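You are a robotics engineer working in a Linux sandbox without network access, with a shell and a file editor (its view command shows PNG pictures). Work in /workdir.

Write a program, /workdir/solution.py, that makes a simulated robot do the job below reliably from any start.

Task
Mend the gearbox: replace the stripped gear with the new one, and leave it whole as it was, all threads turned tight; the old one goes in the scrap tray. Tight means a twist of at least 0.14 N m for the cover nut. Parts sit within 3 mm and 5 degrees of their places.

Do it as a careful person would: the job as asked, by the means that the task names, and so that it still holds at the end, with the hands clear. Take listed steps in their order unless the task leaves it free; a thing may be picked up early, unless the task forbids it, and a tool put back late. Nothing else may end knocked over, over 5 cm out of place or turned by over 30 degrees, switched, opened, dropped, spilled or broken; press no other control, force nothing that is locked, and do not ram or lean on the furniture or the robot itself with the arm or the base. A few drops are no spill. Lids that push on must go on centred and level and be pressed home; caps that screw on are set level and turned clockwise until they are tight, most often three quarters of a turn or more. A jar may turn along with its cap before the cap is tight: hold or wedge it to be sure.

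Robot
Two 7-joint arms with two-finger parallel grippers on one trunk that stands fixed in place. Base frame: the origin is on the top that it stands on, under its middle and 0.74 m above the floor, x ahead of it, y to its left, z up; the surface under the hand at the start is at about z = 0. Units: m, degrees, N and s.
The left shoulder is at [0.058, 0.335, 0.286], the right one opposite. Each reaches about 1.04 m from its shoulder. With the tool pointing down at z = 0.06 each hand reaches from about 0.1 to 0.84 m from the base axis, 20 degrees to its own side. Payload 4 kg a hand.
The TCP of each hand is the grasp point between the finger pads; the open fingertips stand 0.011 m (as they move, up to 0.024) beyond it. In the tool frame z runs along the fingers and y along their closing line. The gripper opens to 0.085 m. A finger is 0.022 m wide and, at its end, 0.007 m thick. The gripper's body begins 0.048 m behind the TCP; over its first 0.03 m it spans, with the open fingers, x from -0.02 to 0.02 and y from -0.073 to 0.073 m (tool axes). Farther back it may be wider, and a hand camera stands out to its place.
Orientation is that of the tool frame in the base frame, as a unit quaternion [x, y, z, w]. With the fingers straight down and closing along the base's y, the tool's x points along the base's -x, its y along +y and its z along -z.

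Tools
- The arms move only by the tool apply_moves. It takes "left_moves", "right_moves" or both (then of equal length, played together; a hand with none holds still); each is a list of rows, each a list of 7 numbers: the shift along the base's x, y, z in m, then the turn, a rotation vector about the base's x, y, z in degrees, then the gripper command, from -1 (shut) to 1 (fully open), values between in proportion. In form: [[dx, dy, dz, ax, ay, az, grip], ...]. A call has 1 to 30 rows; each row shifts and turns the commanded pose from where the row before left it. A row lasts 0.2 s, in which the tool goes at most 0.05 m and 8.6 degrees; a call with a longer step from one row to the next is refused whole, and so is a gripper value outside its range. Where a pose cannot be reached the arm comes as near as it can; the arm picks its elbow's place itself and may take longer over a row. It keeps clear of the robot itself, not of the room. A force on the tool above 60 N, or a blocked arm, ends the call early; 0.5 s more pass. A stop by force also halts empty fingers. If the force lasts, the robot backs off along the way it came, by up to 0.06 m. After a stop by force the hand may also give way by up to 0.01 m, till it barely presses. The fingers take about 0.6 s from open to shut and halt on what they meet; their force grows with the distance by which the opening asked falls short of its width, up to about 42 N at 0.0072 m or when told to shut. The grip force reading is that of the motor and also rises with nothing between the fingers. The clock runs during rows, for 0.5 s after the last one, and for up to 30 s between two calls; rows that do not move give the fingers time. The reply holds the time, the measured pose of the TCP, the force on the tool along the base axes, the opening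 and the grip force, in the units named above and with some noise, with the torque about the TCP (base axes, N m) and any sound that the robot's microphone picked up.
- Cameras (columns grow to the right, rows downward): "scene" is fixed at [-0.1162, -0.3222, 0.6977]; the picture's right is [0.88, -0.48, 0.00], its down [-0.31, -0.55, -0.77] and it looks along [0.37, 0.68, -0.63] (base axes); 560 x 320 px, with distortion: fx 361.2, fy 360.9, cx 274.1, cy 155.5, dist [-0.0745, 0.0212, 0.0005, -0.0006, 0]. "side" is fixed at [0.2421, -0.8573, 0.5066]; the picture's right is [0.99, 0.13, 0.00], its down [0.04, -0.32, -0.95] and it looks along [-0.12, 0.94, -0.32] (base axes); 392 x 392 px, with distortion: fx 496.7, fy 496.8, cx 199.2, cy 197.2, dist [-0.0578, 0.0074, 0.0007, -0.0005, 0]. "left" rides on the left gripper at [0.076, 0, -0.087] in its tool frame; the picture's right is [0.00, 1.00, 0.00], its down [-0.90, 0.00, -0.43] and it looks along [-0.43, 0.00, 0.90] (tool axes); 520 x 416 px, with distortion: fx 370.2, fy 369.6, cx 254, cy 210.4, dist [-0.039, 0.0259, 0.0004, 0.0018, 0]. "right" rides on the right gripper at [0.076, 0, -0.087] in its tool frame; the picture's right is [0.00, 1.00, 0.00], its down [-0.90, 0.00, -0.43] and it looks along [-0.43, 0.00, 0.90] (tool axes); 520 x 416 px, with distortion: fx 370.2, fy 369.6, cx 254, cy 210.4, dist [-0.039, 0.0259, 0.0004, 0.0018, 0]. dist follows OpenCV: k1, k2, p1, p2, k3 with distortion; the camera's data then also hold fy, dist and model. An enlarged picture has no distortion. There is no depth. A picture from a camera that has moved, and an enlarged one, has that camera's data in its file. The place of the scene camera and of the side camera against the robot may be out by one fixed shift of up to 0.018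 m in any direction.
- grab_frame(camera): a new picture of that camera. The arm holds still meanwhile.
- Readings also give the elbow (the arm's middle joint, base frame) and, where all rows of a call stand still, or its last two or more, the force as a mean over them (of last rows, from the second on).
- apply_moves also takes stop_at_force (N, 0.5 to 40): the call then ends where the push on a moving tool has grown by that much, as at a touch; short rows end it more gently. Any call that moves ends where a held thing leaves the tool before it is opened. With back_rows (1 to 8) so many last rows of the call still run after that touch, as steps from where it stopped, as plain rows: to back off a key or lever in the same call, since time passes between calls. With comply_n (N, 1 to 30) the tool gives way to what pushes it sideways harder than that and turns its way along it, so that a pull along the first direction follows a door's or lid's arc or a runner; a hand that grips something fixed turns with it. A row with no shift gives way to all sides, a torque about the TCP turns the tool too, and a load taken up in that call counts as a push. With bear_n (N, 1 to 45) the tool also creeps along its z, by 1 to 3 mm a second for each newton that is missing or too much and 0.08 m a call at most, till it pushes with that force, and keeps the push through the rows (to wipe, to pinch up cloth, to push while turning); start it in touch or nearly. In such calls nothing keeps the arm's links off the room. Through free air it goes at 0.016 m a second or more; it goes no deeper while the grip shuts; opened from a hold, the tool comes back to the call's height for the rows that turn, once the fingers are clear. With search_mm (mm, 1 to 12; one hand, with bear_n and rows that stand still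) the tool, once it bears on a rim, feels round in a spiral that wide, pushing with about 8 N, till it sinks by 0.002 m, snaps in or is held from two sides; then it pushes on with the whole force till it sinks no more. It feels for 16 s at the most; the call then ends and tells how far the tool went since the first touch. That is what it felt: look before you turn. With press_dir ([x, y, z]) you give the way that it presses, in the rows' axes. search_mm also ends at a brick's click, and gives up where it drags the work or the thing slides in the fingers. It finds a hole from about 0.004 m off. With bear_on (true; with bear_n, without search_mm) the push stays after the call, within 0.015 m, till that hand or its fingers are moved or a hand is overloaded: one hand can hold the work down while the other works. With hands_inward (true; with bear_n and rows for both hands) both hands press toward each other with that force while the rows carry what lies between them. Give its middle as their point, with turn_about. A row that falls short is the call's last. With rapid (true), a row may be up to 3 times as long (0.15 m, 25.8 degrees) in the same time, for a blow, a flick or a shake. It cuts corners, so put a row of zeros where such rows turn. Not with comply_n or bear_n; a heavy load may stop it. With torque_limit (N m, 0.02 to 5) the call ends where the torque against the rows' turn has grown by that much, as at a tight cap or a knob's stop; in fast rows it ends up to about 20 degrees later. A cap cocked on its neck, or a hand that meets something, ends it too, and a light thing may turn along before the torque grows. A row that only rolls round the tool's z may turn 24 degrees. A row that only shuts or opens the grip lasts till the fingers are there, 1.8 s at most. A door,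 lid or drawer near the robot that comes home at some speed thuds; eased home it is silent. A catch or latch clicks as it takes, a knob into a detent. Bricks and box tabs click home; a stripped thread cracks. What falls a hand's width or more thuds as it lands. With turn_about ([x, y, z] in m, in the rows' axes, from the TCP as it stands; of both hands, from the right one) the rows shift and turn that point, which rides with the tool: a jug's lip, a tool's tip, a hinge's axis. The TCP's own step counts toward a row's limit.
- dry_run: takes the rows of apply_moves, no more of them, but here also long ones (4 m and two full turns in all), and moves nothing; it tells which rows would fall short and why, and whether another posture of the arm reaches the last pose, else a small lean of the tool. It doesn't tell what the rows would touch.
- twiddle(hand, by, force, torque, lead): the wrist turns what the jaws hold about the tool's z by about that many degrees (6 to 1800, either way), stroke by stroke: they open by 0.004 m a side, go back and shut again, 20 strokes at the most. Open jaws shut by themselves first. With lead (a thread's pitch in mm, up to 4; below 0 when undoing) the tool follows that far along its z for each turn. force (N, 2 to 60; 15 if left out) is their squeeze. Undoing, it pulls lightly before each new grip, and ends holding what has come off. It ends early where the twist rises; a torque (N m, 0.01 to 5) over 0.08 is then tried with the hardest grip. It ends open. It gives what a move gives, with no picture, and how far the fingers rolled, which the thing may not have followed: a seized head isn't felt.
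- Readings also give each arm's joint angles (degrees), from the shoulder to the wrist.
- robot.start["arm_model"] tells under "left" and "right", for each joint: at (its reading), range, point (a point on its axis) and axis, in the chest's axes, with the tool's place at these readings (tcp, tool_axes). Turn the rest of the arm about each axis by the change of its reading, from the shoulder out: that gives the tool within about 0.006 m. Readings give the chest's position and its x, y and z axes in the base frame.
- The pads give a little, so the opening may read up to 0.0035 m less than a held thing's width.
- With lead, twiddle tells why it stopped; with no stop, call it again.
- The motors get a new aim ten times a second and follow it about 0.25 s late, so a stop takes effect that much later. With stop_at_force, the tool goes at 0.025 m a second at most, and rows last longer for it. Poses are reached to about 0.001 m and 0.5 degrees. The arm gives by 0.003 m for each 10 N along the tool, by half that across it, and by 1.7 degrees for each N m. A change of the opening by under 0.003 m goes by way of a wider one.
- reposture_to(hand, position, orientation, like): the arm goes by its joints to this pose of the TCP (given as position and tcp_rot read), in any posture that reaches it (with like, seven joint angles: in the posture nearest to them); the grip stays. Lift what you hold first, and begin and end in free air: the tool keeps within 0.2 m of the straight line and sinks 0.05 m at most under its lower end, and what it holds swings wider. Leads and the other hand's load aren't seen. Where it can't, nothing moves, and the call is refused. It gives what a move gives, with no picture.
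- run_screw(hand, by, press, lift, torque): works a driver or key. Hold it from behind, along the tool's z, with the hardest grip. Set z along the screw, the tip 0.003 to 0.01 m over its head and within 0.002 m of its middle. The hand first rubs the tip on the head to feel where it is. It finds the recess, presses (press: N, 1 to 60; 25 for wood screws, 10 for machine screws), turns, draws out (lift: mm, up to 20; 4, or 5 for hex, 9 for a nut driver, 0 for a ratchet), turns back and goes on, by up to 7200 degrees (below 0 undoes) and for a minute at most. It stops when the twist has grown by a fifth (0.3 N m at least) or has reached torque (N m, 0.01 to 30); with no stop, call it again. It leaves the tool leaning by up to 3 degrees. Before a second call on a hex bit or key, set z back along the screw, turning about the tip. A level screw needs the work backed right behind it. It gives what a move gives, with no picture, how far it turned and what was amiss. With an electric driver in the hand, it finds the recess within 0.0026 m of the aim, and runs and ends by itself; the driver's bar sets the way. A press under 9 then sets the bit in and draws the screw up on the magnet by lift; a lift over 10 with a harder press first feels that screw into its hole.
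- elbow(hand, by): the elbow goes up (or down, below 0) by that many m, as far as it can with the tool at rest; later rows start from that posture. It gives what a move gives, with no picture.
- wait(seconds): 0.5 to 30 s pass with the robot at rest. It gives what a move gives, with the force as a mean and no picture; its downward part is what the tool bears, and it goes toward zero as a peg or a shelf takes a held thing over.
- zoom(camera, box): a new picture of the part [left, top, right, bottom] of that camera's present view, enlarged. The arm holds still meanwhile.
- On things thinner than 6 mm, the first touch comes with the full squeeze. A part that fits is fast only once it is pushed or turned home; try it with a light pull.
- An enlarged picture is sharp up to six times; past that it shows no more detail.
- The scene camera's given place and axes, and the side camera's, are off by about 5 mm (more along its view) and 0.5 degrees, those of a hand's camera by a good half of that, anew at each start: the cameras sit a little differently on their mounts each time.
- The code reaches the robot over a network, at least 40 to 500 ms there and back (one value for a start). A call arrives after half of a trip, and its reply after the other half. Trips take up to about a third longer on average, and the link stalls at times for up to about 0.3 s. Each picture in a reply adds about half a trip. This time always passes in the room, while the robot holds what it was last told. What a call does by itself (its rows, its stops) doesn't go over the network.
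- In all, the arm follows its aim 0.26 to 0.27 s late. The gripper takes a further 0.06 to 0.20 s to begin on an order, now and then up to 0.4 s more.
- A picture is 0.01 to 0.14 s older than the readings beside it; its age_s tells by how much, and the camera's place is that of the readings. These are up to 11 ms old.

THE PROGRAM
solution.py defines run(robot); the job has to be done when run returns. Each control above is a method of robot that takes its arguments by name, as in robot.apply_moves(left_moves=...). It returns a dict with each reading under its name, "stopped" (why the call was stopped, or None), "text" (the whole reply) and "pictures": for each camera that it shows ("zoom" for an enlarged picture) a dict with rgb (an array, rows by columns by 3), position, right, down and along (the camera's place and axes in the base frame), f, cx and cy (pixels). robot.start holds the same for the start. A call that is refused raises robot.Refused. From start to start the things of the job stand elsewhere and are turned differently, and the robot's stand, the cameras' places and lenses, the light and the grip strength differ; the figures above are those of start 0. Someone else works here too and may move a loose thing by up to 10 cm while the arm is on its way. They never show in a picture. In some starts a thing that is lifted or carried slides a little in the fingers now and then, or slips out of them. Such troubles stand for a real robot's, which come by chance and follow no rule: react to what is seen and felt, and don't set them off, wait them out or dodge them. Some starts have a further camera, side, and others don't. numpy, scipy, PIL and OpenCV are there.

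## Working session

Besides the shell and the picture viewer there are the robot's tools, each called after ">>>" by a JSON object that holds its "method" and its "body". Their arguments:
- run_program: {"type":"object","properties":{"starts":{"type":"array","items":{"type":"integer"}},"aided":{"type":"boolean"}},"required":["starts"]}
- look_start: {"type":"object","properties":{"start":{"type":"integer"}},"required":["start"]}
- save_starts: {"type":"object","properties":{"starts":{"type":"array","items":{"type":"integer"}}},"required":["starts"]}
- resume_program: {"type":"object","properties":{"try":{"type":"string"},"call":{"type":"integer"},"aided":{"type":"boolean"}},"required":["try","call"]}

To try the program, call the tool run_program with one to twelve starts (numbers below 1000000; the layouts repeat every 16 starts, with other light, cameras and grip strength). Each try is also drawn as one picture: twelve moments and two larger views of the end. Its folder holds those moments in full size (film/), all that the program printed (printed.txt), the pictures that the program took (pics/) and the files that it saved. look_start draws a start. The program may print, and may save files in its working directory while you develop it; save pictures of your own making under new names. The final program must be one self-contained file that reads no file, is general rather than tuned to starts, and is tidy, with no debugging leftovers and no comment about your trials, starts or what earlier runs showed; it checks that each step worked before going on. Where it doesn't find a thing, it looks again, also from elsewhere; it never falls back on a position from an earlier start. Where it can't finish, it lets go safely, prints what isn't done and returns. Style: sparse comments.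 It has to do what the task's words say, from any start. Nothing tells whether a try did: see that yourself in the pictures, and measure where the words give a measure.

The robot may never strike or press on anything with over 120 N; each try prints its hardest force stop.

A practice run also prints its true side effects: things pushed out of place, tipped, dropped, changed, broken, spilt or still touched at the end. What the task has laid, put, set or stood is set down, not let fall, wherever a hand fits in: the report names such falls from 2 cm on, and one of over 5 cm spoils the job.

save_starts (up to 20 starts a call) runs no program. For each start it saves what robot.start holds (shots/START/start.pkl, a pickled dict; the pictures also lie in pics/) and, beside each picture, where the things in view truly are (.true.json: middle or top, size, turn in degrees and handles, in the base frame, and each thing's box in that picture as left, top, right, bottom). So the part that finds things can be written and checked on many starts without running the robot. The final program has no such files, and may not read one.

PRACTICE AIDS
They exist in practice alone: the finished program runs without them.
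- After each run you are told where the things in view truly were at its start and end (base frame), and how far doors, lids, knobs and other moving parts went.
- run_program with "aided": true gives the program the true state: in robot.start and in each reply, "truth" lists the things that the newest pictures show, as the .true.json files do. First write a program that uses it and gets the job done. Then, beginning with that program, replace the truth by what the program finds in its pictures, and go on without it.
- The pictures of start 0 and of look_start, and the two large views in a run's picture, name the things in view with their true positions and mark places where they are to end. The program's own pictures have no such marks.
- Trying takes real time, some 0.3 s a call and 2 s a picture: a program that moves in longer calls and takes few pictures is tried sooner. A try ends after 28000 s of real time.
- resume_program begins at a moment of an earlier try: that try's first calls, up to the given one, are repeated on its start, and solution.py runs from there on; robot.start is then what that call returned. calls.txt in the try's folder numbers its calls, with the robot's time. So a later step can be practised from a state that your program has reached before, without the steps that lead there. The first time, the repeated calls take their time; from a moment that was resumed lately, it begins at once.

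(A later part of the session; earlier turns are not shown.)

```bash
cd /workdir; ls; ls src dev; wc -l src/*; cat dev/build.sh; cat src/a_base.py
```

```text
__pycache__
dev
pics
runs
shots
solution.py
src
start0
tmp
dev:
base.py
build.sh
col1.py
e1.py
e10.py
e11.py
e12.py
e13.py
e14.py
e15.py
e16.py
e17.py
e18.py
e19.py
e2.py
e20.py
e21.py
e22.py
e3.py
e4.py
e5.py
e6.py
e7.py
e8.py
e9.py
job0.py
lib0.py
mk.sh
mont.py
motion0.py
off.py
pk.py
pv.py
s1.py
shapes.py
sight_aided.py
t1.py
t2.py
t3.py
t4.py
t5.py
t6.py
t7.py
t8.py
t9.py
trace.py
trace2.py
view.py

src:
a_base.py
b_view.py
c_sight.py
d_job.py
  364 src/a_base.py
  221 src/b_view.py
  113 src/c_sight.py
  744 src/d_job.py
 1442 total
#!/bin/bash
cd /workdir; cat src/a_base.py src/b_view.py src/c_sight.py src/d_job.py $@ dev/trace2.py dev/trace.py > solution.py; python3 -m py_compile solution.py
"""Mends the gearbox with the right arm, guided by the camera on its hand."""
import math
from dataclasses import dataclass
from functools import cached_property

import cv2
import numpy as np
from scipy.spatial import ConvexHull
from scipy.spatial.transform import Rotation

UP = np.array([0.0, 0.0, 1.0])
RISE = np.array([0.0, 0.0, 1.0, 0.0, 0.0, 0.0])
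DOWN = np.diag([-1.0, 1.0, -1.0])


class Trouble(Exception):
    """A step has failed and may be tried again."""


class NoWay(Trouble):
    """The hand cannot get where it is wanted."""


class Stuck(Exception):
    """The job cannot go on."""


# Geometry

def turn(vector):
    return Rotation.from_rotvec(vector, degrees=True).as_matrix()


def attitude(yaw, lean=0.0, roll=0.0):
    """The tool's axes. A positive lean raises the camera's side; roll tips the closing line."""
    return turn([0, 0, yaw]) @ DOWN @ turn([roll, 0, 0]) @ turn([0, lean, 0])


def wrap(angle, period=360.0):
    return (angle + period / 2) % period - period / 2


def bearing(y, x):
    return math.degrees(math.atan2(y, x))


def distance(a, b):
    return float(np.linalg.norm(np.subtract(a, b)))


class Frame:
    def __init__(self, p=(0, 0, 0), R=None):
        self.p = np.array(p, float)
        self.R = np.eye(3) if R is None else np.array(R, float)

    @classmethod
    def upright(cls, p, heading=0.0):
        return cls(p, turn([0, 0, heading]))

    @classmethod
    def of_hand(cls, pose):
        return cls(pose[:3], attitude(*pose[3:]))

    @classmethod
    def of_camera(cls, picture):
        return cls(picture["position"], np.array([picture[axis] for axis in ("right", "down", "along")]).T)

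    def __call__(self, points):
        return np.asarray(points, float) @ self.R.T + self.p

    def __mul__(self, other):
        return Frame(self(other.p), self.R @ other.R)

    def inverse(self):
        return Frame(-self.p @ self.R, self.R.T)

    def nudged(self, step, axes):
        """Shifted (m) along the given axes and turned (radians) about them."""
        return Frame(self.p + axes @ step[:3], Rotation.from_rotvec(axes @ step[3:]).as_matrix() @ self.R)

    @property
    def heading(self):
        return bearing(-self.R[0, 1], self.R[1, 1])

    @property
    def tilt(self):
        return math.degrees(math.acos(np.clip(self.R[2, 2], -1, 1)))


def block(x, y, z, step=0.005):
    axes = [np.linspace(a, b, math.ceil(abs(b - a) / step) + 1) for a, b in (x, y, z)]
    return np.stack(np.meshgrid(*axes), -1).reshape(-1, 3)


def ring(radius, z, count=24):
    a = np.arange(count) * 2 * np.pi / count
    return np.stack([radius * np.cos(a), radius * np.sin(a), np.full(count, z)], 1)


def disc(radius):
    return cv2.getStructuringElement(cv2.MORPH_ELLIPSE, (2 * radius + 1,) * 2)


# Models of the things and of the hand

@dataclass(frozen=True, eq=False)
class Solid:
    """A convex piece of a thing, in one colour."""
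    colour: str
    corners: np.ndarray


@dataclass(frozen=True, eq=False)
class Part:
    name: str
    shape: tuple
    width: float = 0.0  # between the pads
    opening: float = 0.0
    contact: float = 0.0  # height at which it is held
    depth: float = 0.0  # of the fingertips beyond that
    seat: tuple = (0, 0, 0)  # in the gearbox's axes
    entry: float = 0.0  # how far it is guided into its seat
    rests: tuple = (0,)  # tilts at which it lies still

    @cached_property
    def corners(self):
        return np.vstack([solid.corners for solid in self.shape])

    @cached_property
    def middle(self):
        return (self.corners.min(0) + self.corners.max(0)) / 2

    @cached_property
    def radius(self):
        return float(np.linalg.norm(self.corners - self.middle, axis=1).max())

    @cached_property
    def points(self):
        main = self.shape[0].corners
        inner = block(*zip(0.75 * main.min(0)[:2], 0.75 * main.max(0)[:2]), (main[:, 2].min(),) * 2, 0.009)
        return np.vstack([self.corners[::2], inner])


def lathe(colour, *profile, at=(0, 0)):
    """A round solid from (radius, height) pairs in mm."""
    return Solid(colour, np.vstack([ring(r, z) + [*at, 0] for r, z in profile]) / 1000)


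def slab(colour, length, width, corner, *heights):
    """A plate with round corners, in mm."""
    arc = ring(corner, 0, 16) @ turn([0, 0, 11.25])
    outline = arc + np.sign(arc) * [length / 2 - corner, width / 2 - corner, 0]
    return Solid(colour, np.vstack([outline + z * UP for z in heights]) / 1000)


def gear(name, colour, radius):
    shape = (lathe(colour, (radius, 13), (radius, 17.5)), lathe(colour, (5.9, 17.5), (5.9, 47), (4.9, 48)),
             lathe(colour, (4.9, 48)), lathe("steel", (2.5, 0), (2.5, 13)))
    return Part(name, shape, 0.012, 0.022, 0.039, 0.009, (0.007, 0, 0.022), 0.012, (0, 37, 112))


OLD_GEAR = gear("stripped gear", "brown", 17.7)
NEW_GEAR = gear("new gear", "white", 18.3)
SPINDLE = Part("spindle",
               (lathe("blue", (5, 42), (5, 57.3), (3.5, 59)), lathe("blue", (3.5, 59)), lathe("white", (5, 22), (5, 42)),
                lathe("dark", (13.8, 17), (13.8, 22)), lathe("white", (6.7, 7), (6.7, 17)), lathe("steel", (2, 0), (2, 7))),
               0.01, 0.021, 0.048, 0.011, (-0.017, 0, 0.027), 0.007, (0, 104))
COVER = Part("cover",
             (slab("grey", 96, 54.4, 12, 2, 6.8), slab("grey", 94.3, 52.7, 11.5, 8),
              *(lathe("hole", (r, 7.3), at=(x, 0)) for x, r in ((-17, 5.5), (7, 6.5), (38, 3.3)))),
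             0.054, 0.066, 0.0045, 0.0035, (0, 0, 0.054), 0.018)
NUT = Part("nut",
           (lathe("brass", (9.7, 3.7), (9.7, 14)), lathe("brass", (9.6, 14)), lathe("brass", (7.8, 0), (7.8, 3.7)),
            lathe("hole", (3.3, 13.8))),
           0.02, 0.028, 0.008, 0.006, (0.038, 0, 0.062), 0.003, (0, 90))
TRAY = Part("scrap tray", (slab("red", 100, 85, 10, 3, 25),))
GEARBOX = Part("gearbox", tuple(Solid(solid.colour, solid.corners + part.seat)
                                for part in (SPINDLE, NUT, COVER) for solid in part.shape[:2]))
TRAY_SIZE, TRAY_HOLLOW, TRAY_FLOOR, TRAY_RIM = (0.1, 0.085), (0.084, 0.069), 0.004, 0.025
BASE_SIZE, HOUSING_SIZE, HOUSING_RIM = (0.14, 0.07), (0.094, 0.052), 0.054
STUD_TOP, PITCH = 0.071, 0.001
HAND_CAMERA = (0.0763, 0.0, -0.0864)


def tip_reach(width):
    return float(np.interp(width, [0.02, 0.03, 0.04, 0.054, 0.07, 0.085],
                           [0.0243, 0.0237, 0.0224, 0.0201, 0.0164, 0.0112]))


def hand_points(width):
    tip, half = tip_reach(width), width / 2
    side = np.vstack([block((-0.011, 0.011), (half, half + 0.007), (tip - 0.006, tip), 0.006),
                      block((-0.011, 0.011), (half, half + 0.014), (tip - 0.035, tip - 0.011), 0.012),
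                      block((-0.02, 0.02), (half, half + 0.03), (tip - 0.055, tip - 0.042), 0.014),
                      block((-0.02, 0.02), (0.0, 0.064 + 0.1 * width), (-0.08, -0.05), 0.016)])
    camera = [block((0.03, 0.1), (-0.025, 0.025), (-0.12, -0.08), 0.025),
              block((0.03, 0.085), (-0.048, 0.048), (-0.17, -0.14), 0.03)]
    wrist = [ring(0.047, -z, 16) for z in np.arange(0.08, 0.37, 0.04)]
    return np.vstack([side, side * [1, -1, 1]] + camera + wrist)


def finger_pieces(width):
    tip, half = tip_reach(width), width / 2
    boxes = (((-0.011, 0.011), (half - 0.001, half + 0.009), (tip - 0.04, tip + 0.0005)),
             ((-0.012, 0.012), (half + 0.003, half + 0.018), (tip - 0.05, tip - 0.01)),
             ((-0.021, 0.021), (half + 0.004, half + 0.04), (tip - 0.065, tip - 0.04)))
    pieces = [block(*box, 1.0) for box in boxes]
    return pieces + [piece * [1, -1, 1] for piece in pieces]


class Terrain:
    """Heights of all that stands on the bench."""
    CELL, LOW, SHAPE = 0.002, np.array([-0.16, -0.3]), (330, 480)
    XY = LOW + CELL * np.stack(np.indices(SHAPE), -1)
    TALLEST = 0.27

    def __init__(self, bare):
        """Where the bench has not been seen, something is taken to rise steeply."""
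        unknown = cv2.morphologyEx(np.uint8(~bare), cv2.MORPH_OPEN, disc(2))
        depth = np.minimum(cv2.distanceTransform(unknown, cv2.DIST_L2, 5), 500) * self.CELL
        self.height = np.float32(unknown * np.minimum(0.016 + 2 * depth, self.TALLEST))
        self.grown = {}

    @classmethod
    def inside(cls, frame, size):
        return (np.abs((cls.XY - frame.p[:2]) @ turn([0, 0, frame.heading])[:2, :2]) <= np.array(size) / 2).all(-1)

    @classmethod
    def within(cls, centre, radius):
        return np.linalg.norm(cls.XY - centre[:2], axis=-1) <= radius

    def add(self, cells, top):
        self.height[cells] = np.maximum(self.height[cells], top)
        self.grown = {}

    def add_solid(self, corners):
        cells = ((self.XY >= corners[:, :2].min(0)) & (self.XY <= corners[:, :2].max(0))).all(-1)
        planes = ConvexHull(np.vstack([corners, corners * [1, 1, 0] - 0.01 * UP])).equations
        beyond = self.XY[cells] @ planes[:, :2].T + planes[:, 3]
        roof = planes[:, 2] > 0.01
        walls = np.abs(planes[:, 2]) <= 0.01
        self.add(cells, (-beyond[:, roof] / planes[roof, 2]).min(1) * (beyond[:, walls] <= 0).all(1))

    def gap(self, points, margin):
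        """The least height of the points above all that stands within the margin of them."""
        radius = round(margin / self.CELL)
        if radius not in self.grown:
            self.grown[radius] = cv2.dilate(self.height, disc(radius))
        index = np.clip(np.rint((points[..., :2] - self.LOW) / self.CELL).astype(int), 0, np.array(self.SHAPE) - 1)
        return (points[..., 2] - self.grown[radius][index[..., 0], index[..., 1]]).min(-1)


# Motion

class Arm:
    """The right arm. A pose is x, y, z, yaw, lean and roll; the yaw counts on past half a turn."""

    def __init__(self, robot):
        self.robot, self.reply, self.command = robot, robot.start, 1.0
        self.left_model = robot.start["arm_model"]["left"]
        self.left_base = np.array(self.left_model["point"][0][:2])
        self.left_turn = None

    @property
    def frame(self):
        return Frame(self.reply["right_position"], Rotation.from_quat(self.reply["right_tcp_rot"]).as_matrix())

    @property
    def pose(self):
        return self.pose_of(self.frame)

    @property
    def width(self):
        return self.reply["right_grip_width"]

    def pose_of(self, frame):
        wrist, R = self.reply["right_joint angles"][6] - 100.0, frame.R
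        return np.r_[frame.p, wrist + wrap(frame.heading - wrist), bearing(R[2, 0], -R[2, 2]),
                     bearing(-R[2, 1], math.hypot(R[0, 1], R[1, 1]))]

    def row(self, shift=(0, 0, 0), twist=0.0):
        return [*shift, 0, 0, twist, self.command]

    def stroke(self, angle, rise, step):
        n = max(1, math.ceil(abs(angle) / step))
        return [self.row((0, 0, rise / n), angle / n)] * n

    def play(self, rows, **options):
        """Plays the rows and tells why they were stopped, if they were."""
        rows = np.array(rows, float).tolist()
        for k in range(0, len(rows), 30):
            self.reply = self.robot.apply_moves(right_moves=rows[k:k + 30], **options)
            if self.reply["stopped"]:
                return self.reply["stopped"]
        return None

    def wait(self, seconds):
        self.reply = self.robot.wait(seconds=seconds)

    def set_opening(self, width):
        self.command = float(np.clip(width / 0.0425 - 1, -1, 1))

    def grip(self, width):
        before = self.command
        self.set_opening(width)
        if self.command != before:
            self.play([self.row()])

    def rows_through(self, poses, step, angle=8.0, spin=22.0):
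        rows, last = [], self.pose
        for pose in poses:
            change = np.asarray(pose, float) - last
            if rows and np.abs(change).max() < 1e-6:
                continue
            spinning = np.abs(np.r_[change[:3], change[4:], last[4:]]).max() < 1e-6
            turning = math.hypot(change[3], change[4]) + abs(change[5])
            n = max(1, math.ceil(max(np.linalg.norm(change[:3]) / step, turning / (spin if spinning else angle))))
            turns = [attitude(*(last + change * k / n)[3:]) for k in range(n + 1)]
            rows += [[*(change[:3] / n), *Rotation.from_matrix(b @ a.T).as_rotvec(degrees=True), self.command]
                     for a, b in zip(turns, turns[1:])]
            last = last + change
        return rows

    def follow(self, poses, step=0.03, **options):
        return self.play(self.rows_through(poses, step), **options)

    def shift(self, by, step=0.01, **options):
        n = max(1, math.ceil(np.linalg.norm(by) / step))
        return self.play([self.row(np.array(by) / n)] * n, **options)

    def settle(self, pose, tolerance=0.0007):
        for _ in range(4):
            error = pose[:3] - self.frame.p
            if np.linalg.norm(error * [1, 1, 0.6]) < tolerance:
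                return
            self.shift(0.8 * error)

    def reaches(self, poses):
        rows = np.array(self.rows_through(poses, 1.0, 60.0, 90.0), float).tolist()
        try:
            return "fall short" not in self.robot.dry_run(right_moves=rows)["text"]
        except self.robot.Refused:
            return False

    def left_away(self, target):
        """Folds the left arm and points it away from the target."""
        away = self.left_base - target[:2]
        goal = -float(np.clip(bearing(away[1], away[0]) % 360, 85, 170))
        if self.left_turn is not None and abs(goal - self.left_turn) < 12:
            return
        model, now = self.left_model, self.reply["left_joint angles"][0]
        for angle in np.linspace(now, goal, math.ceil(abs(goal - now) / 45) + 1)[1:]:
            joints = [float(angle), 15, 0, 80, 0, 85, -90]
            tool = Frame(self.reply["chest position"])
            for at, point, axis, value in zip(model["at"], model["point"], model["axis"], joints):
                Q = turn(np.array(axis) / np.linalg.norm(axis) * (value - at))
                tool = tool * Frame(point - Q @ point, Q)
            tool = tool * Frame(model["tcp"], np.array(model["tool_axes"]).T)
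            try:
                self.reply = self.robot.reposture_to(hand="left", position=tool.p.tolist(), like=joints,
                                                     orientation=Rotation.from_matrix(tool.R).as_quat().tolist())
            except self.robot.Refused:
                return
            self.left_turn = float(angle)
```

```bash
cd /workdir; cat src/b_view.py src/c_sight.py
```

```text
# Pictures

def ramp(value, low, high):
    return np.clip((value - low) / (high - low), 0, 1)


BENCH_TINT = np.array([-0.125, 0.0, -0.135])
COLOURS = {
    "bench": lambda r, b, light: ramp(-r - b, 0.06, 0.16) * ramp(b - r, 0.3, 0.15) * ramp(r - b, 0.45, 0.3),
    "blue": lambda r, b, light: ramp(b - r, 0.15, 0.5) * ramp(b, 0.1, 0.3),
    "brass": lambda r, b, light: ramp(-b, 0.25, 0.65) * ramp(r, -0.08, 0.02) * ramp(r, 0.65, 0.45),
    "brown": lambda r, b, light: ramp(r - b, 0.25, 0.55) * ramp(r, 0.0, 0.12) * ramp(r + b, 0.55, 0.25),
    "red": lambda r, b, light: ramp(r + b, 0.4, 0.7) * ramp(r, 0.5, 0.8),
    "white": lambda r, b, light: ramp(light, 0.1, 0.7) * ramp(np.hypot(r, b), 0.3, 0.15),
    "grey": lambda r, b, light: ramp(light, -0.3, 0.1) * ramp(r + b, -0.16, -0.04) * ramp(np.hypot(r, b), 0.3, 0.15),
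    "dark": lambda r, b, light: ramp(light, 0.1, -0.3) * ramp(r + b, -0.16, -0.04) * ramp(np.hypot(r, b), 0.3, 0.15),
}


def log_colours(rgb, blur):
    return np.log(cv2.GaussianBlur(rgb.astype(np.float32), (0, 0), blur) + 6)


def bench_colour(pictures):
    pixels = np.vstack([log_colours(picture["rgb"], 2)[::4, ::4].reshape(-1, 3) for picture in pictures])
    pixels = pixels[pixels[:, 1] > 3.6]
    green = 2 * pixels[:, 1] - pixels[:, 0] - pixels[:, 2]
    pixels = pixels[green > np.percentile(green, 70)]
    return np.median(pixels - pixels[:, 1:2], 0) + np.median(pixels[:, 1])


class View:
    """One picture of the hand's camera, with its colours referred to the bench's."""

    def __init__(self, picture, hiding, bench, mount, shift):
        rgb, self.f = picture["rgb"], picture["f"]
        self.centre = np.array([picture["cx"], picture["cy"]])
        if picture.get("dist") is not None:
            lens = np.array([[self.f, 0, self.centre[0]], [0, picture["fy"], self.centre[1]], [0, 0, 1]])
            plain = lens.copy()
            plain[1, 1] = self.f
            rgb = cv2.undistort(rgb, lens, np.array(picture["dist"]), None, plain)
        self.rgb, self.size, self.mount = rgb, np.array(rgb.shape[1::-1]), mount
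        self.given = Frame(-shift) * Frame.of_camera(picture)
        self.log = log_colours(rgb, 1.0) - (bench - BENCH_TINT).astype(np.float32)
        self.maps = {}
        self.clear = np.zeros(rgb.shape[:2], np.uint8)
        self.clear[3:-3, 3:-3] = 1
        for corners in hiding:
            outline = np.clip(self.project(corners), -3000, 3000).astype(np.int32)
            cv2.fillConvexPoly(self.clear, cv2.convexHull(outline), 0)

    @property
    def camera(self):
        return self.given.nudged(self.mount, self.given.R)

    def project(self, points, camera=None):
        local = (camera or self.camera).inverse()(points)
        return local[..., :2] / np.maximum(local[..., 2:], 0.005) * self.f + self.centre

    def pick(self, image, pixels):
        index = np.clip(np.rint(pixels), 0, self.size - 1).astype(int)
        return image[index[..., 1], index[..., 0]]

    def blend(self, image, pixels):
        return cv2.remap(image, pixels.astype(np.float32), None, cv2.INTER_LINEAR, borderMode=cv2.BORDER_REPLICATE)

    def likeness(self, colour):
        if colour not in self.maps:
            log = cv2.GaussianBlur(self.log, (0, 0), 1.5) if colour == "bench" else self.log
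            light = log[..., 1]
            self.maps[colour] = COLOURS[colour](log[..., 0] - light, log[..., 2] - light, light).astype(np.float32)
        return self.maps[colour]

    def evidence(self, colour, size):
        """How much more a pixel has the colour than its surroundings have."""
        if (colour, size) not in self.maps:
            like = self.likeness(colour) * self.clear
            spread = size * self.f / self.camera.p[2]
            around = cv2.blur(like, (int(3 * spread) | 1,) * 2) / (cv2.blur(np.float32(self.clear), (int(3 * spread) | 1,) * 2) + 1e-3)
            self.maps[colour, size] = (cv2.GaussianBlur(like, (0, 0), 0.0015 * self.f / self.camera.p[2]) - 0.8 * around) * self.clear
        return self.maps[colour, size]

    def outline(self, shape, frame, spacing=0.0012):
        """Points on the visible outlines of a shape, in its own axes, with their normals in the picture."""
        eye = frame.inverse()(self.camera.p)[2]
        order = sorted(shape, key=lambda s: max(s.corners[:, 2].min() - eye, eye - s.corners[:, 2].max())
                       - 0.002 * (s.colour == "hole") + 1e-4 * np.ptp(s.corners[:, 2]))
        flat = [self.project(frame(solid.corners)) for solid in order]
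        hulls = [cv2.convexHull(pixels.astype(np.float32), returnPoints=False)[:, 0] for pixels in flat]
        scale = self.f / np.linalg.norm(self.camera.p - frame.p)
        sides = []
        for pixels, hull in zip(flat, hulls):
            side = pixels[np.roll(hull, -1)] - pixels[hull]
            length = np.linalg.norm(side, axis=1) + 1e-9
            sides.append((length, side[:, ::-1] * [1, -1] / length[:, None]))
        found = []
        for k, (solid, hull, (length, normals)) in enumerate(zip(order, hulls, sides)):
            ends = np.r_[0, np.cumsum(length)]
            along = np.arange(0, ends[-1], spacing * scale)
            side = np.searchsorted(ends, along, "right") - 1
            share = ((along - ends[side]) / length[side])[:, None]
            points = solid.corners[hull[side]] * (1 - share) + solid.corners[np.roll(hull, -1)[side]] * share
            pixels = self.project(frame(points))
            seen = self.pick(self.clear, pixels) > 0
            for j in range(k):
                seen &= ((pixels[:, None] - flat[j][hulls[j]]) * sides[j][1]).sum(-1).max(1) > 0.0004 * scale
            found.append((solid.colour, points[seen], normals[side][seen]))
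        return [piece for piece in found if len(piece[1])]

    def edges(self, shape, frame, offsets):
        """Outline points, their normals in pixels per metre, and how edge-like the picture is at offsets along these."""
        found = []
        for colour, points, normals in self.outline(shape, frame):
            world = frame(points)
            normals = normals * (self.f / self.camera.inverse()(world)[:, 2:])
            line = self.project(world)[:, None] + normals[:, None] * offsets[:, None]
            gap = normals[:, None] * max(0.0003, offsets[1] - offsets[0])
            taps = [line + side * normals[:, None, ::-1] * [1, -1] for side in (-0.001, 0, 0.001)]
            step = sum(self.blend(self.log, tap - gap) - self.blend(self.log, tap + gap) for tap in taps) / 3
            contrast = np.abs(step.mean(-1)) + 2 * np.ptp(step, axis=-1)
            window = np.ones((1, 2 * min(15, math.ceil(0.0012 / (offsets[1] - offsets[0]))) + 1), np.uint8)
            strength = contrast / (cv2.dilate(contrast, window) + 0.15)
            if colour == "hole":
                strength *= np.where(step.mean(-1) < 0, 0.9, 0.5)
            elif colour == "steel":
                strength *= 0.8
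            else:
                like = self.likeness(colour)
                fall = sum(self.blend(like, tap - 3 * gap) - self.blend(like, tap + 3 * gap) for tap in taps) / 3
                strength *= 0.6 + 0.4 * np.clip(1.5 * fall, -1, 1)
            found.append((points, normals, strength * self.pick(self.clear, line)))
        return [np.vstack(column) for column in zip(*found)]


def align(shape, frame, views, slack, reaches, mount_slack=None, axes=np.eye(3)):
    """Fits a shape's outlines to the pictures. Slack: how far each of its six coordinates may be expected to move."""
    slack = np.r_[slack, np.zeros(6) if mount_slack is None else mount_slack]
    free, total, nudge = np.flatnonzero(slack), np.zeros(12), np.eye(6) * 1e-5
    for reach in reaches:
        offsets = np.linspace(-reach, reach, 31)
        slopes, strengths = [], []
        for view in views:
            found = view.edges(shape, frame, offsets)
            if not found:
                continue
            points, normals, strength = found
            start = view.project(frame(points))
            moved = [view.project(frame.nudged(nudge[k], axes)(points)) if k < 6 else
                     view.project(frame(points), view.camera.nudged(nudge[k - 6], view.given.R)) for k in free]
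            slopes.append(((np.array(moved) - start) * normals).sum(-1).T / (normals ** 2).sum(1, keepdims=True) / 1e-5)
            strengths.append(strength)
        if not slopes:
            return frame, 0.0
        slope, strength, step = np.vstack(slopes), np.vstack(strengths) ** 2, np.zeros(len(free))
        for blur in reach * np.geomspace(0.45, 0.15, 10):
            weights = strength * np.exp(-0.5 * ((offsets - (slope @ step)[:, None]) / blur) ** 2)
            mass = weights.sum(1)
            aim = weights @ offsets / (mass + 1e-9)
            trust = mass / (mass + 0.2) / (3 * blur) ** 2
            stiffness = slope.T @ (slope * trust[:, None]) + np.diag(slack[free] ** -2)
            step = np.linalg.solve(stiffness, slope.T @ (trust * aim) - total[free] / slack[free] ** 2)
        change = np.zeros(12)
        change[free] = step
        total += change
        frame = frame.nudged(change[:6], axes)
        views[0].mount += change[6:]
    near = np.abs(offsets - (slope @ step)[:, None]) < 0.0005
    return frame, float(np.sqrt((strength * near).max(1)).mean())


def body_points(shape):
    """Points spread through the coloured solids, by colour."""
    random, found = np.random.default_rng(0), []
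    for solid in shape:
        if solid.colour in COLOURS and np.ptp(solid.corners[:, 2]) > 0:
            middle = solid.corners.mean(0)
            corners = solid.corners[random.permutation(len(solid.corners))[:20]]
            found.append((solid.colour, middle + (corners - middle) * random.uniform(0.55, 0.92, (20, 1))))
    return found


def colour_match(views, colour, size, points):
    """Mean evidence for a colour at the points, over the views that show them."""
    total, count = 0.0, 0.6
    for view in views:
        pixels = view.project(points)
        total, count = total + view.pick(view.evidence(colour, size), pixels), count + view.pick(view.clear, pixels)
    return total / count


def poses_by_colour(shape, views, spots, count, upright):
    """Likely poses of a shape whose first solid lies at one of the spots."""
    random, groups = np.random.default_rng(0), body_points(shape)
    anchor = shape[0].corners.mean(0)
    size = round(float(np.ptp(np.vstack([solid.corners for solid in shape]), axis=0).max()) / 2, 3)
    probes = np.vstack([ring(0.3 * np.ptp(shape[0].corners[:, 1]), 0, 6), np.zeros(3)])
    value = colour_match(views, shape[0].colour, size, spots[:, None] + probes).mean(1)
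    for _ in range(count):
        spot = spots[value.argmax()]
        if value.max() < 0.08:
            return
        value[np.linalg.norm(spots - spot, axis=1) < 0.012 + size / 2] = 0
        at = spot + random.normal(0, 0.25 * size, (2000, 3)) * [1, 1, not upright]
        if upright:
            turns = Rotation.from_rotvec(random.uniform(0, 2 * np.pi, (2000, 1)) * UP)
        else:
            turns = Rotation.from_quat(random.normal(size=(2000, 4)))
        for spread in np.geomspace(1, 0.1, 8):
            R = turns.as_matrix().transpose(0, 2, 1)
            clouds = [(points - anchor) @ R + at[:, None] for _, points in groups]
            score = np.mean([colour_match(views, colour, size, cloud).mean(1) for (colour, _), cloud in zip(groups, clouds)], 0)
            score += 30 * np.minimum(0, np.min([cloud[..., 2].min(1) for cloud in clouds], 0))
            best = np.argsort(-score)[:40]
            frame = Frame(at[best[0]], R[best[0]].T) * Frame(-anchor)
            parents, fresh = np.tile(best, 12), spread * (np.arange(480) >= 40)[:, None]
            at = at[parents] + fresh * random.normal(0, 0.005, (480, 3)) * [1, 1, not upright]
            turns = Rotation.from_rotvec(fresh * random.normal(0, 0.3, (480, 3)) * [not upright, not upright, 1]) * turns[parents]
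        yield frame, float(score[best[0]])


class Sight:
    """What the hand's camera can tell. Scores run from 0 to 1."""
    FINE = (0.007, 0.004, 0.002, 0.0012)

    def __init__(self, robot, arm):
        self.robot, self.arm = robot, arm
        self.mount, self.shift, self.bench = np.zeros(6), np.zeros(3), None
        self.lens = robot.start["pictures"]["right"]
        self.eye = arm.frame.inverse() * Frame.of_camera(self.lens)

    def snap(self, point=None, half=0.0, load=()):
        """A picture, enlarged round the point if one is given, with the hand's place and what hides the view."""
        hand = self.arm.frame
        hiding = [hand(piece) for piece in (*finger_pieces(self.arm.width), *load)]
        if point is not None:
            local, size = (hand * self.eye).inverse()(point), np.array(self.lens["rgb"].shape[1::-1])
            scale = self.lens["f"] / max(local[2], 0.05)
            extent = np.minimum(half * scale * np.array([1.25, 1.0]), size / 2)
            centre = np.clip(local[:2] * scale + [self.lens["cx"], self.lens["cy"]], extent, size - extent)
            box = [int(value) for value in np.r_[centre - extent, centre + extent]]
            return self.robot.zoom(camera="right", box=box)["pictures"]["zoom"], hand, hiding
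        return self.robot.grab_frame(camera="right")["pictures"]["right"], hand, hiding

    def views(self, shots):
        if self.bench is None and shots:
            self.bench = bench_colour([picture for picture, _, _ in shots])
            self.shift = np.mean([picture["position"] - hand(HAND_CAMERA) for picture, hand, _ in shots], 0)
        return [View(picture, hiding, self.bench, self.mount, self.shift) for picture, _, hiding in shots]

    def close_up(self, part, frame, margin, load=()):
        return self.views([self.snap(frame(part.middle), part.radius + margin, load)])

    @staticmethod
    def bare_bench(views):
        cells = np.dstack([Terrain.XY, np.zeros(Terrain.SHAPE)])
        bare = np.zeros(Terrain.SHAPE, bool)
        for view in views:
            seen = view.pick(view.likeness("bench") * view.clear, view.project(cells)) > 0.5
            bare |= cv2.morphologyEx(np.uint8(seen), cv2.MORPH_OPEN, disc(2)) > 0
        return bare

    @staticmethod
    def search(part, views, spots, count, upright, reaches=FINE):
        """Where the thing may be, best first, as (frame, score of its outline, score of its colours)."""
        slack = [0.01, 0.01, 0, 0, 0, 0.1] if upright else [0.01, 0.01, 0.01, 0.3, 0.3, 0.3]
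        flips = {COVER: ([0, 0, 180], [180, 0, 0], [0, 180, 0]), NUT: ([180, 0, 0],)}.get(part, ())
        anchor, found = Frame(part.shape[0].corners.mean(0)), []
        for frame, colour in poses_by_colour(part.shape, views, spots, count, upright):
            starts = [frame * anchor * Frame(R=turn(flip)) * anchor.inverse() for flip in ([0, 0, 0], *flips)]
            starts = [start for start in starts if start.tilt <= 90 or not (upright or part is COVER)]
            fits = [align(part.shape, start, views, slack, reaches) for start in starts]
            found.append((*max(fits, key=lambda fit: fit[1]), colour))
        return sorted(found, key=lambda item: -item[1] * item[2])

    def look(self, part, guess, pinned=False, load=()):
        """The place of a thing close to where it is expected, or None. A pinned one can only lean."""
        broad = part in (COVER, TRAY)
        views = self.close_up(part, guess, 0.025 if broad else 0.015, load)
        if pinned:
            slack = np.array([0.0003, 0.0003, 0, 0.07, 0.07, 0])
        else:
            slack = np.array([0.005, 0.005, 0, 0, 0, 0.1 * (broad or guess.tilt > 20)])
        fits = [align(part.shape, guess, views, slack, self.FINE)]
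        if broad and guess.tilt < 1 and abs(guess.p[2]) < 0.003:
            spots = guess(part.shape[0].corners.mean(0)) + block((-0.04, 0.04), (-0.04, 0.04), (0, 0), 0.004)
            fits += [(frame, score - 0.04) for frame, score, _ in self.search(part, views, spots, 1, True)]
        for x, y, _ in ring(1.0, 0, 6):
            if max(score for _, score in fits) < 0.5:
                start = guess.nudged(slack * [x, y, 0, x, y, 0], np.eye(3))
                fits.append(align(part.shape, start, views, slack, self.FINE))
        frame, score = max(fits, key=lambda fit: fit[1])
        note('look', part.name, '%.2f' % score, ERR(part, frame))
        return frame if score > (0.3 if pinned else 0.42) else None

    def held(self, part, grasp, lifted):
        """The part's place in the hand. Only once it is lifted can it have slid down."""
        hand = self.arm.frame
        guess, axes = hand * grasp, attitude(hand.heading)
        views = self.close_up(part, guess, 0.008)
        slack = np.array([0.0003, 0.0002, 0.005, 0, 0.02, 0] if lifted else [0.001, 0.0002, 0.0002, 0, 0.01, 0])
        slack[5] = 0.01 * (part is COVER)
        grip = Frame(guess(part.contact * UP))

        def fit(slide, swing):
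            start = grip.nudged(np.array([0, 0, slide, 0, swing, 0]), axes) * grip.inverse() * guess
            return align(part.shape, start, views, slack, self.FINE[1:], axes=axes)

        frame, score = fit(0, 0)
        changes = [(slide, 0) for slide in (0.004, 0.008, 0.012, -0.004) if lifted]
        changes += [(slide, swing) for slide in (0, 0.005) for swing in (-0.5, -0.3, -0.15, 0.15, 0.3, 0.5) if score < 0.45]
        for change in changes:
            other, other_score = fit(*change)
            if other_score > score + 0.04:
                frame, score = other, other_score
        note('held', part.name, '%.2f' % score, ERR(part, frame), 'change', np.round(1000 * axes.T @ (frame.p - guess.p), 1))
        return hand.inverse() * frame if score > 0.33 else grasp

    def await_rest(self, part, frame, load):
        """Watches a thing till it has stopped rolling."""
        colour = part.shape[0].colour
        before, = self.close_up(part, frame, 0.03, load)
        for _ in range(20):
            self.arm.wait(2)
            view, = self.close_up(part, frame, 0.03, load)
            if view.clear.shape == before.clear.shape:
                change = cv2.GaussianBlur(view.likeness(colour) - before.likeness(colour), (0, 0), 1.5) * view.clear
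                area = (np.abs(change) > 0.35).sum() * (distance(view.camera.p, frame.p) / view.f) ** 2
                note('rest area', area * 1e6)
                if area < 1e-5:
                    return
            before = view
```

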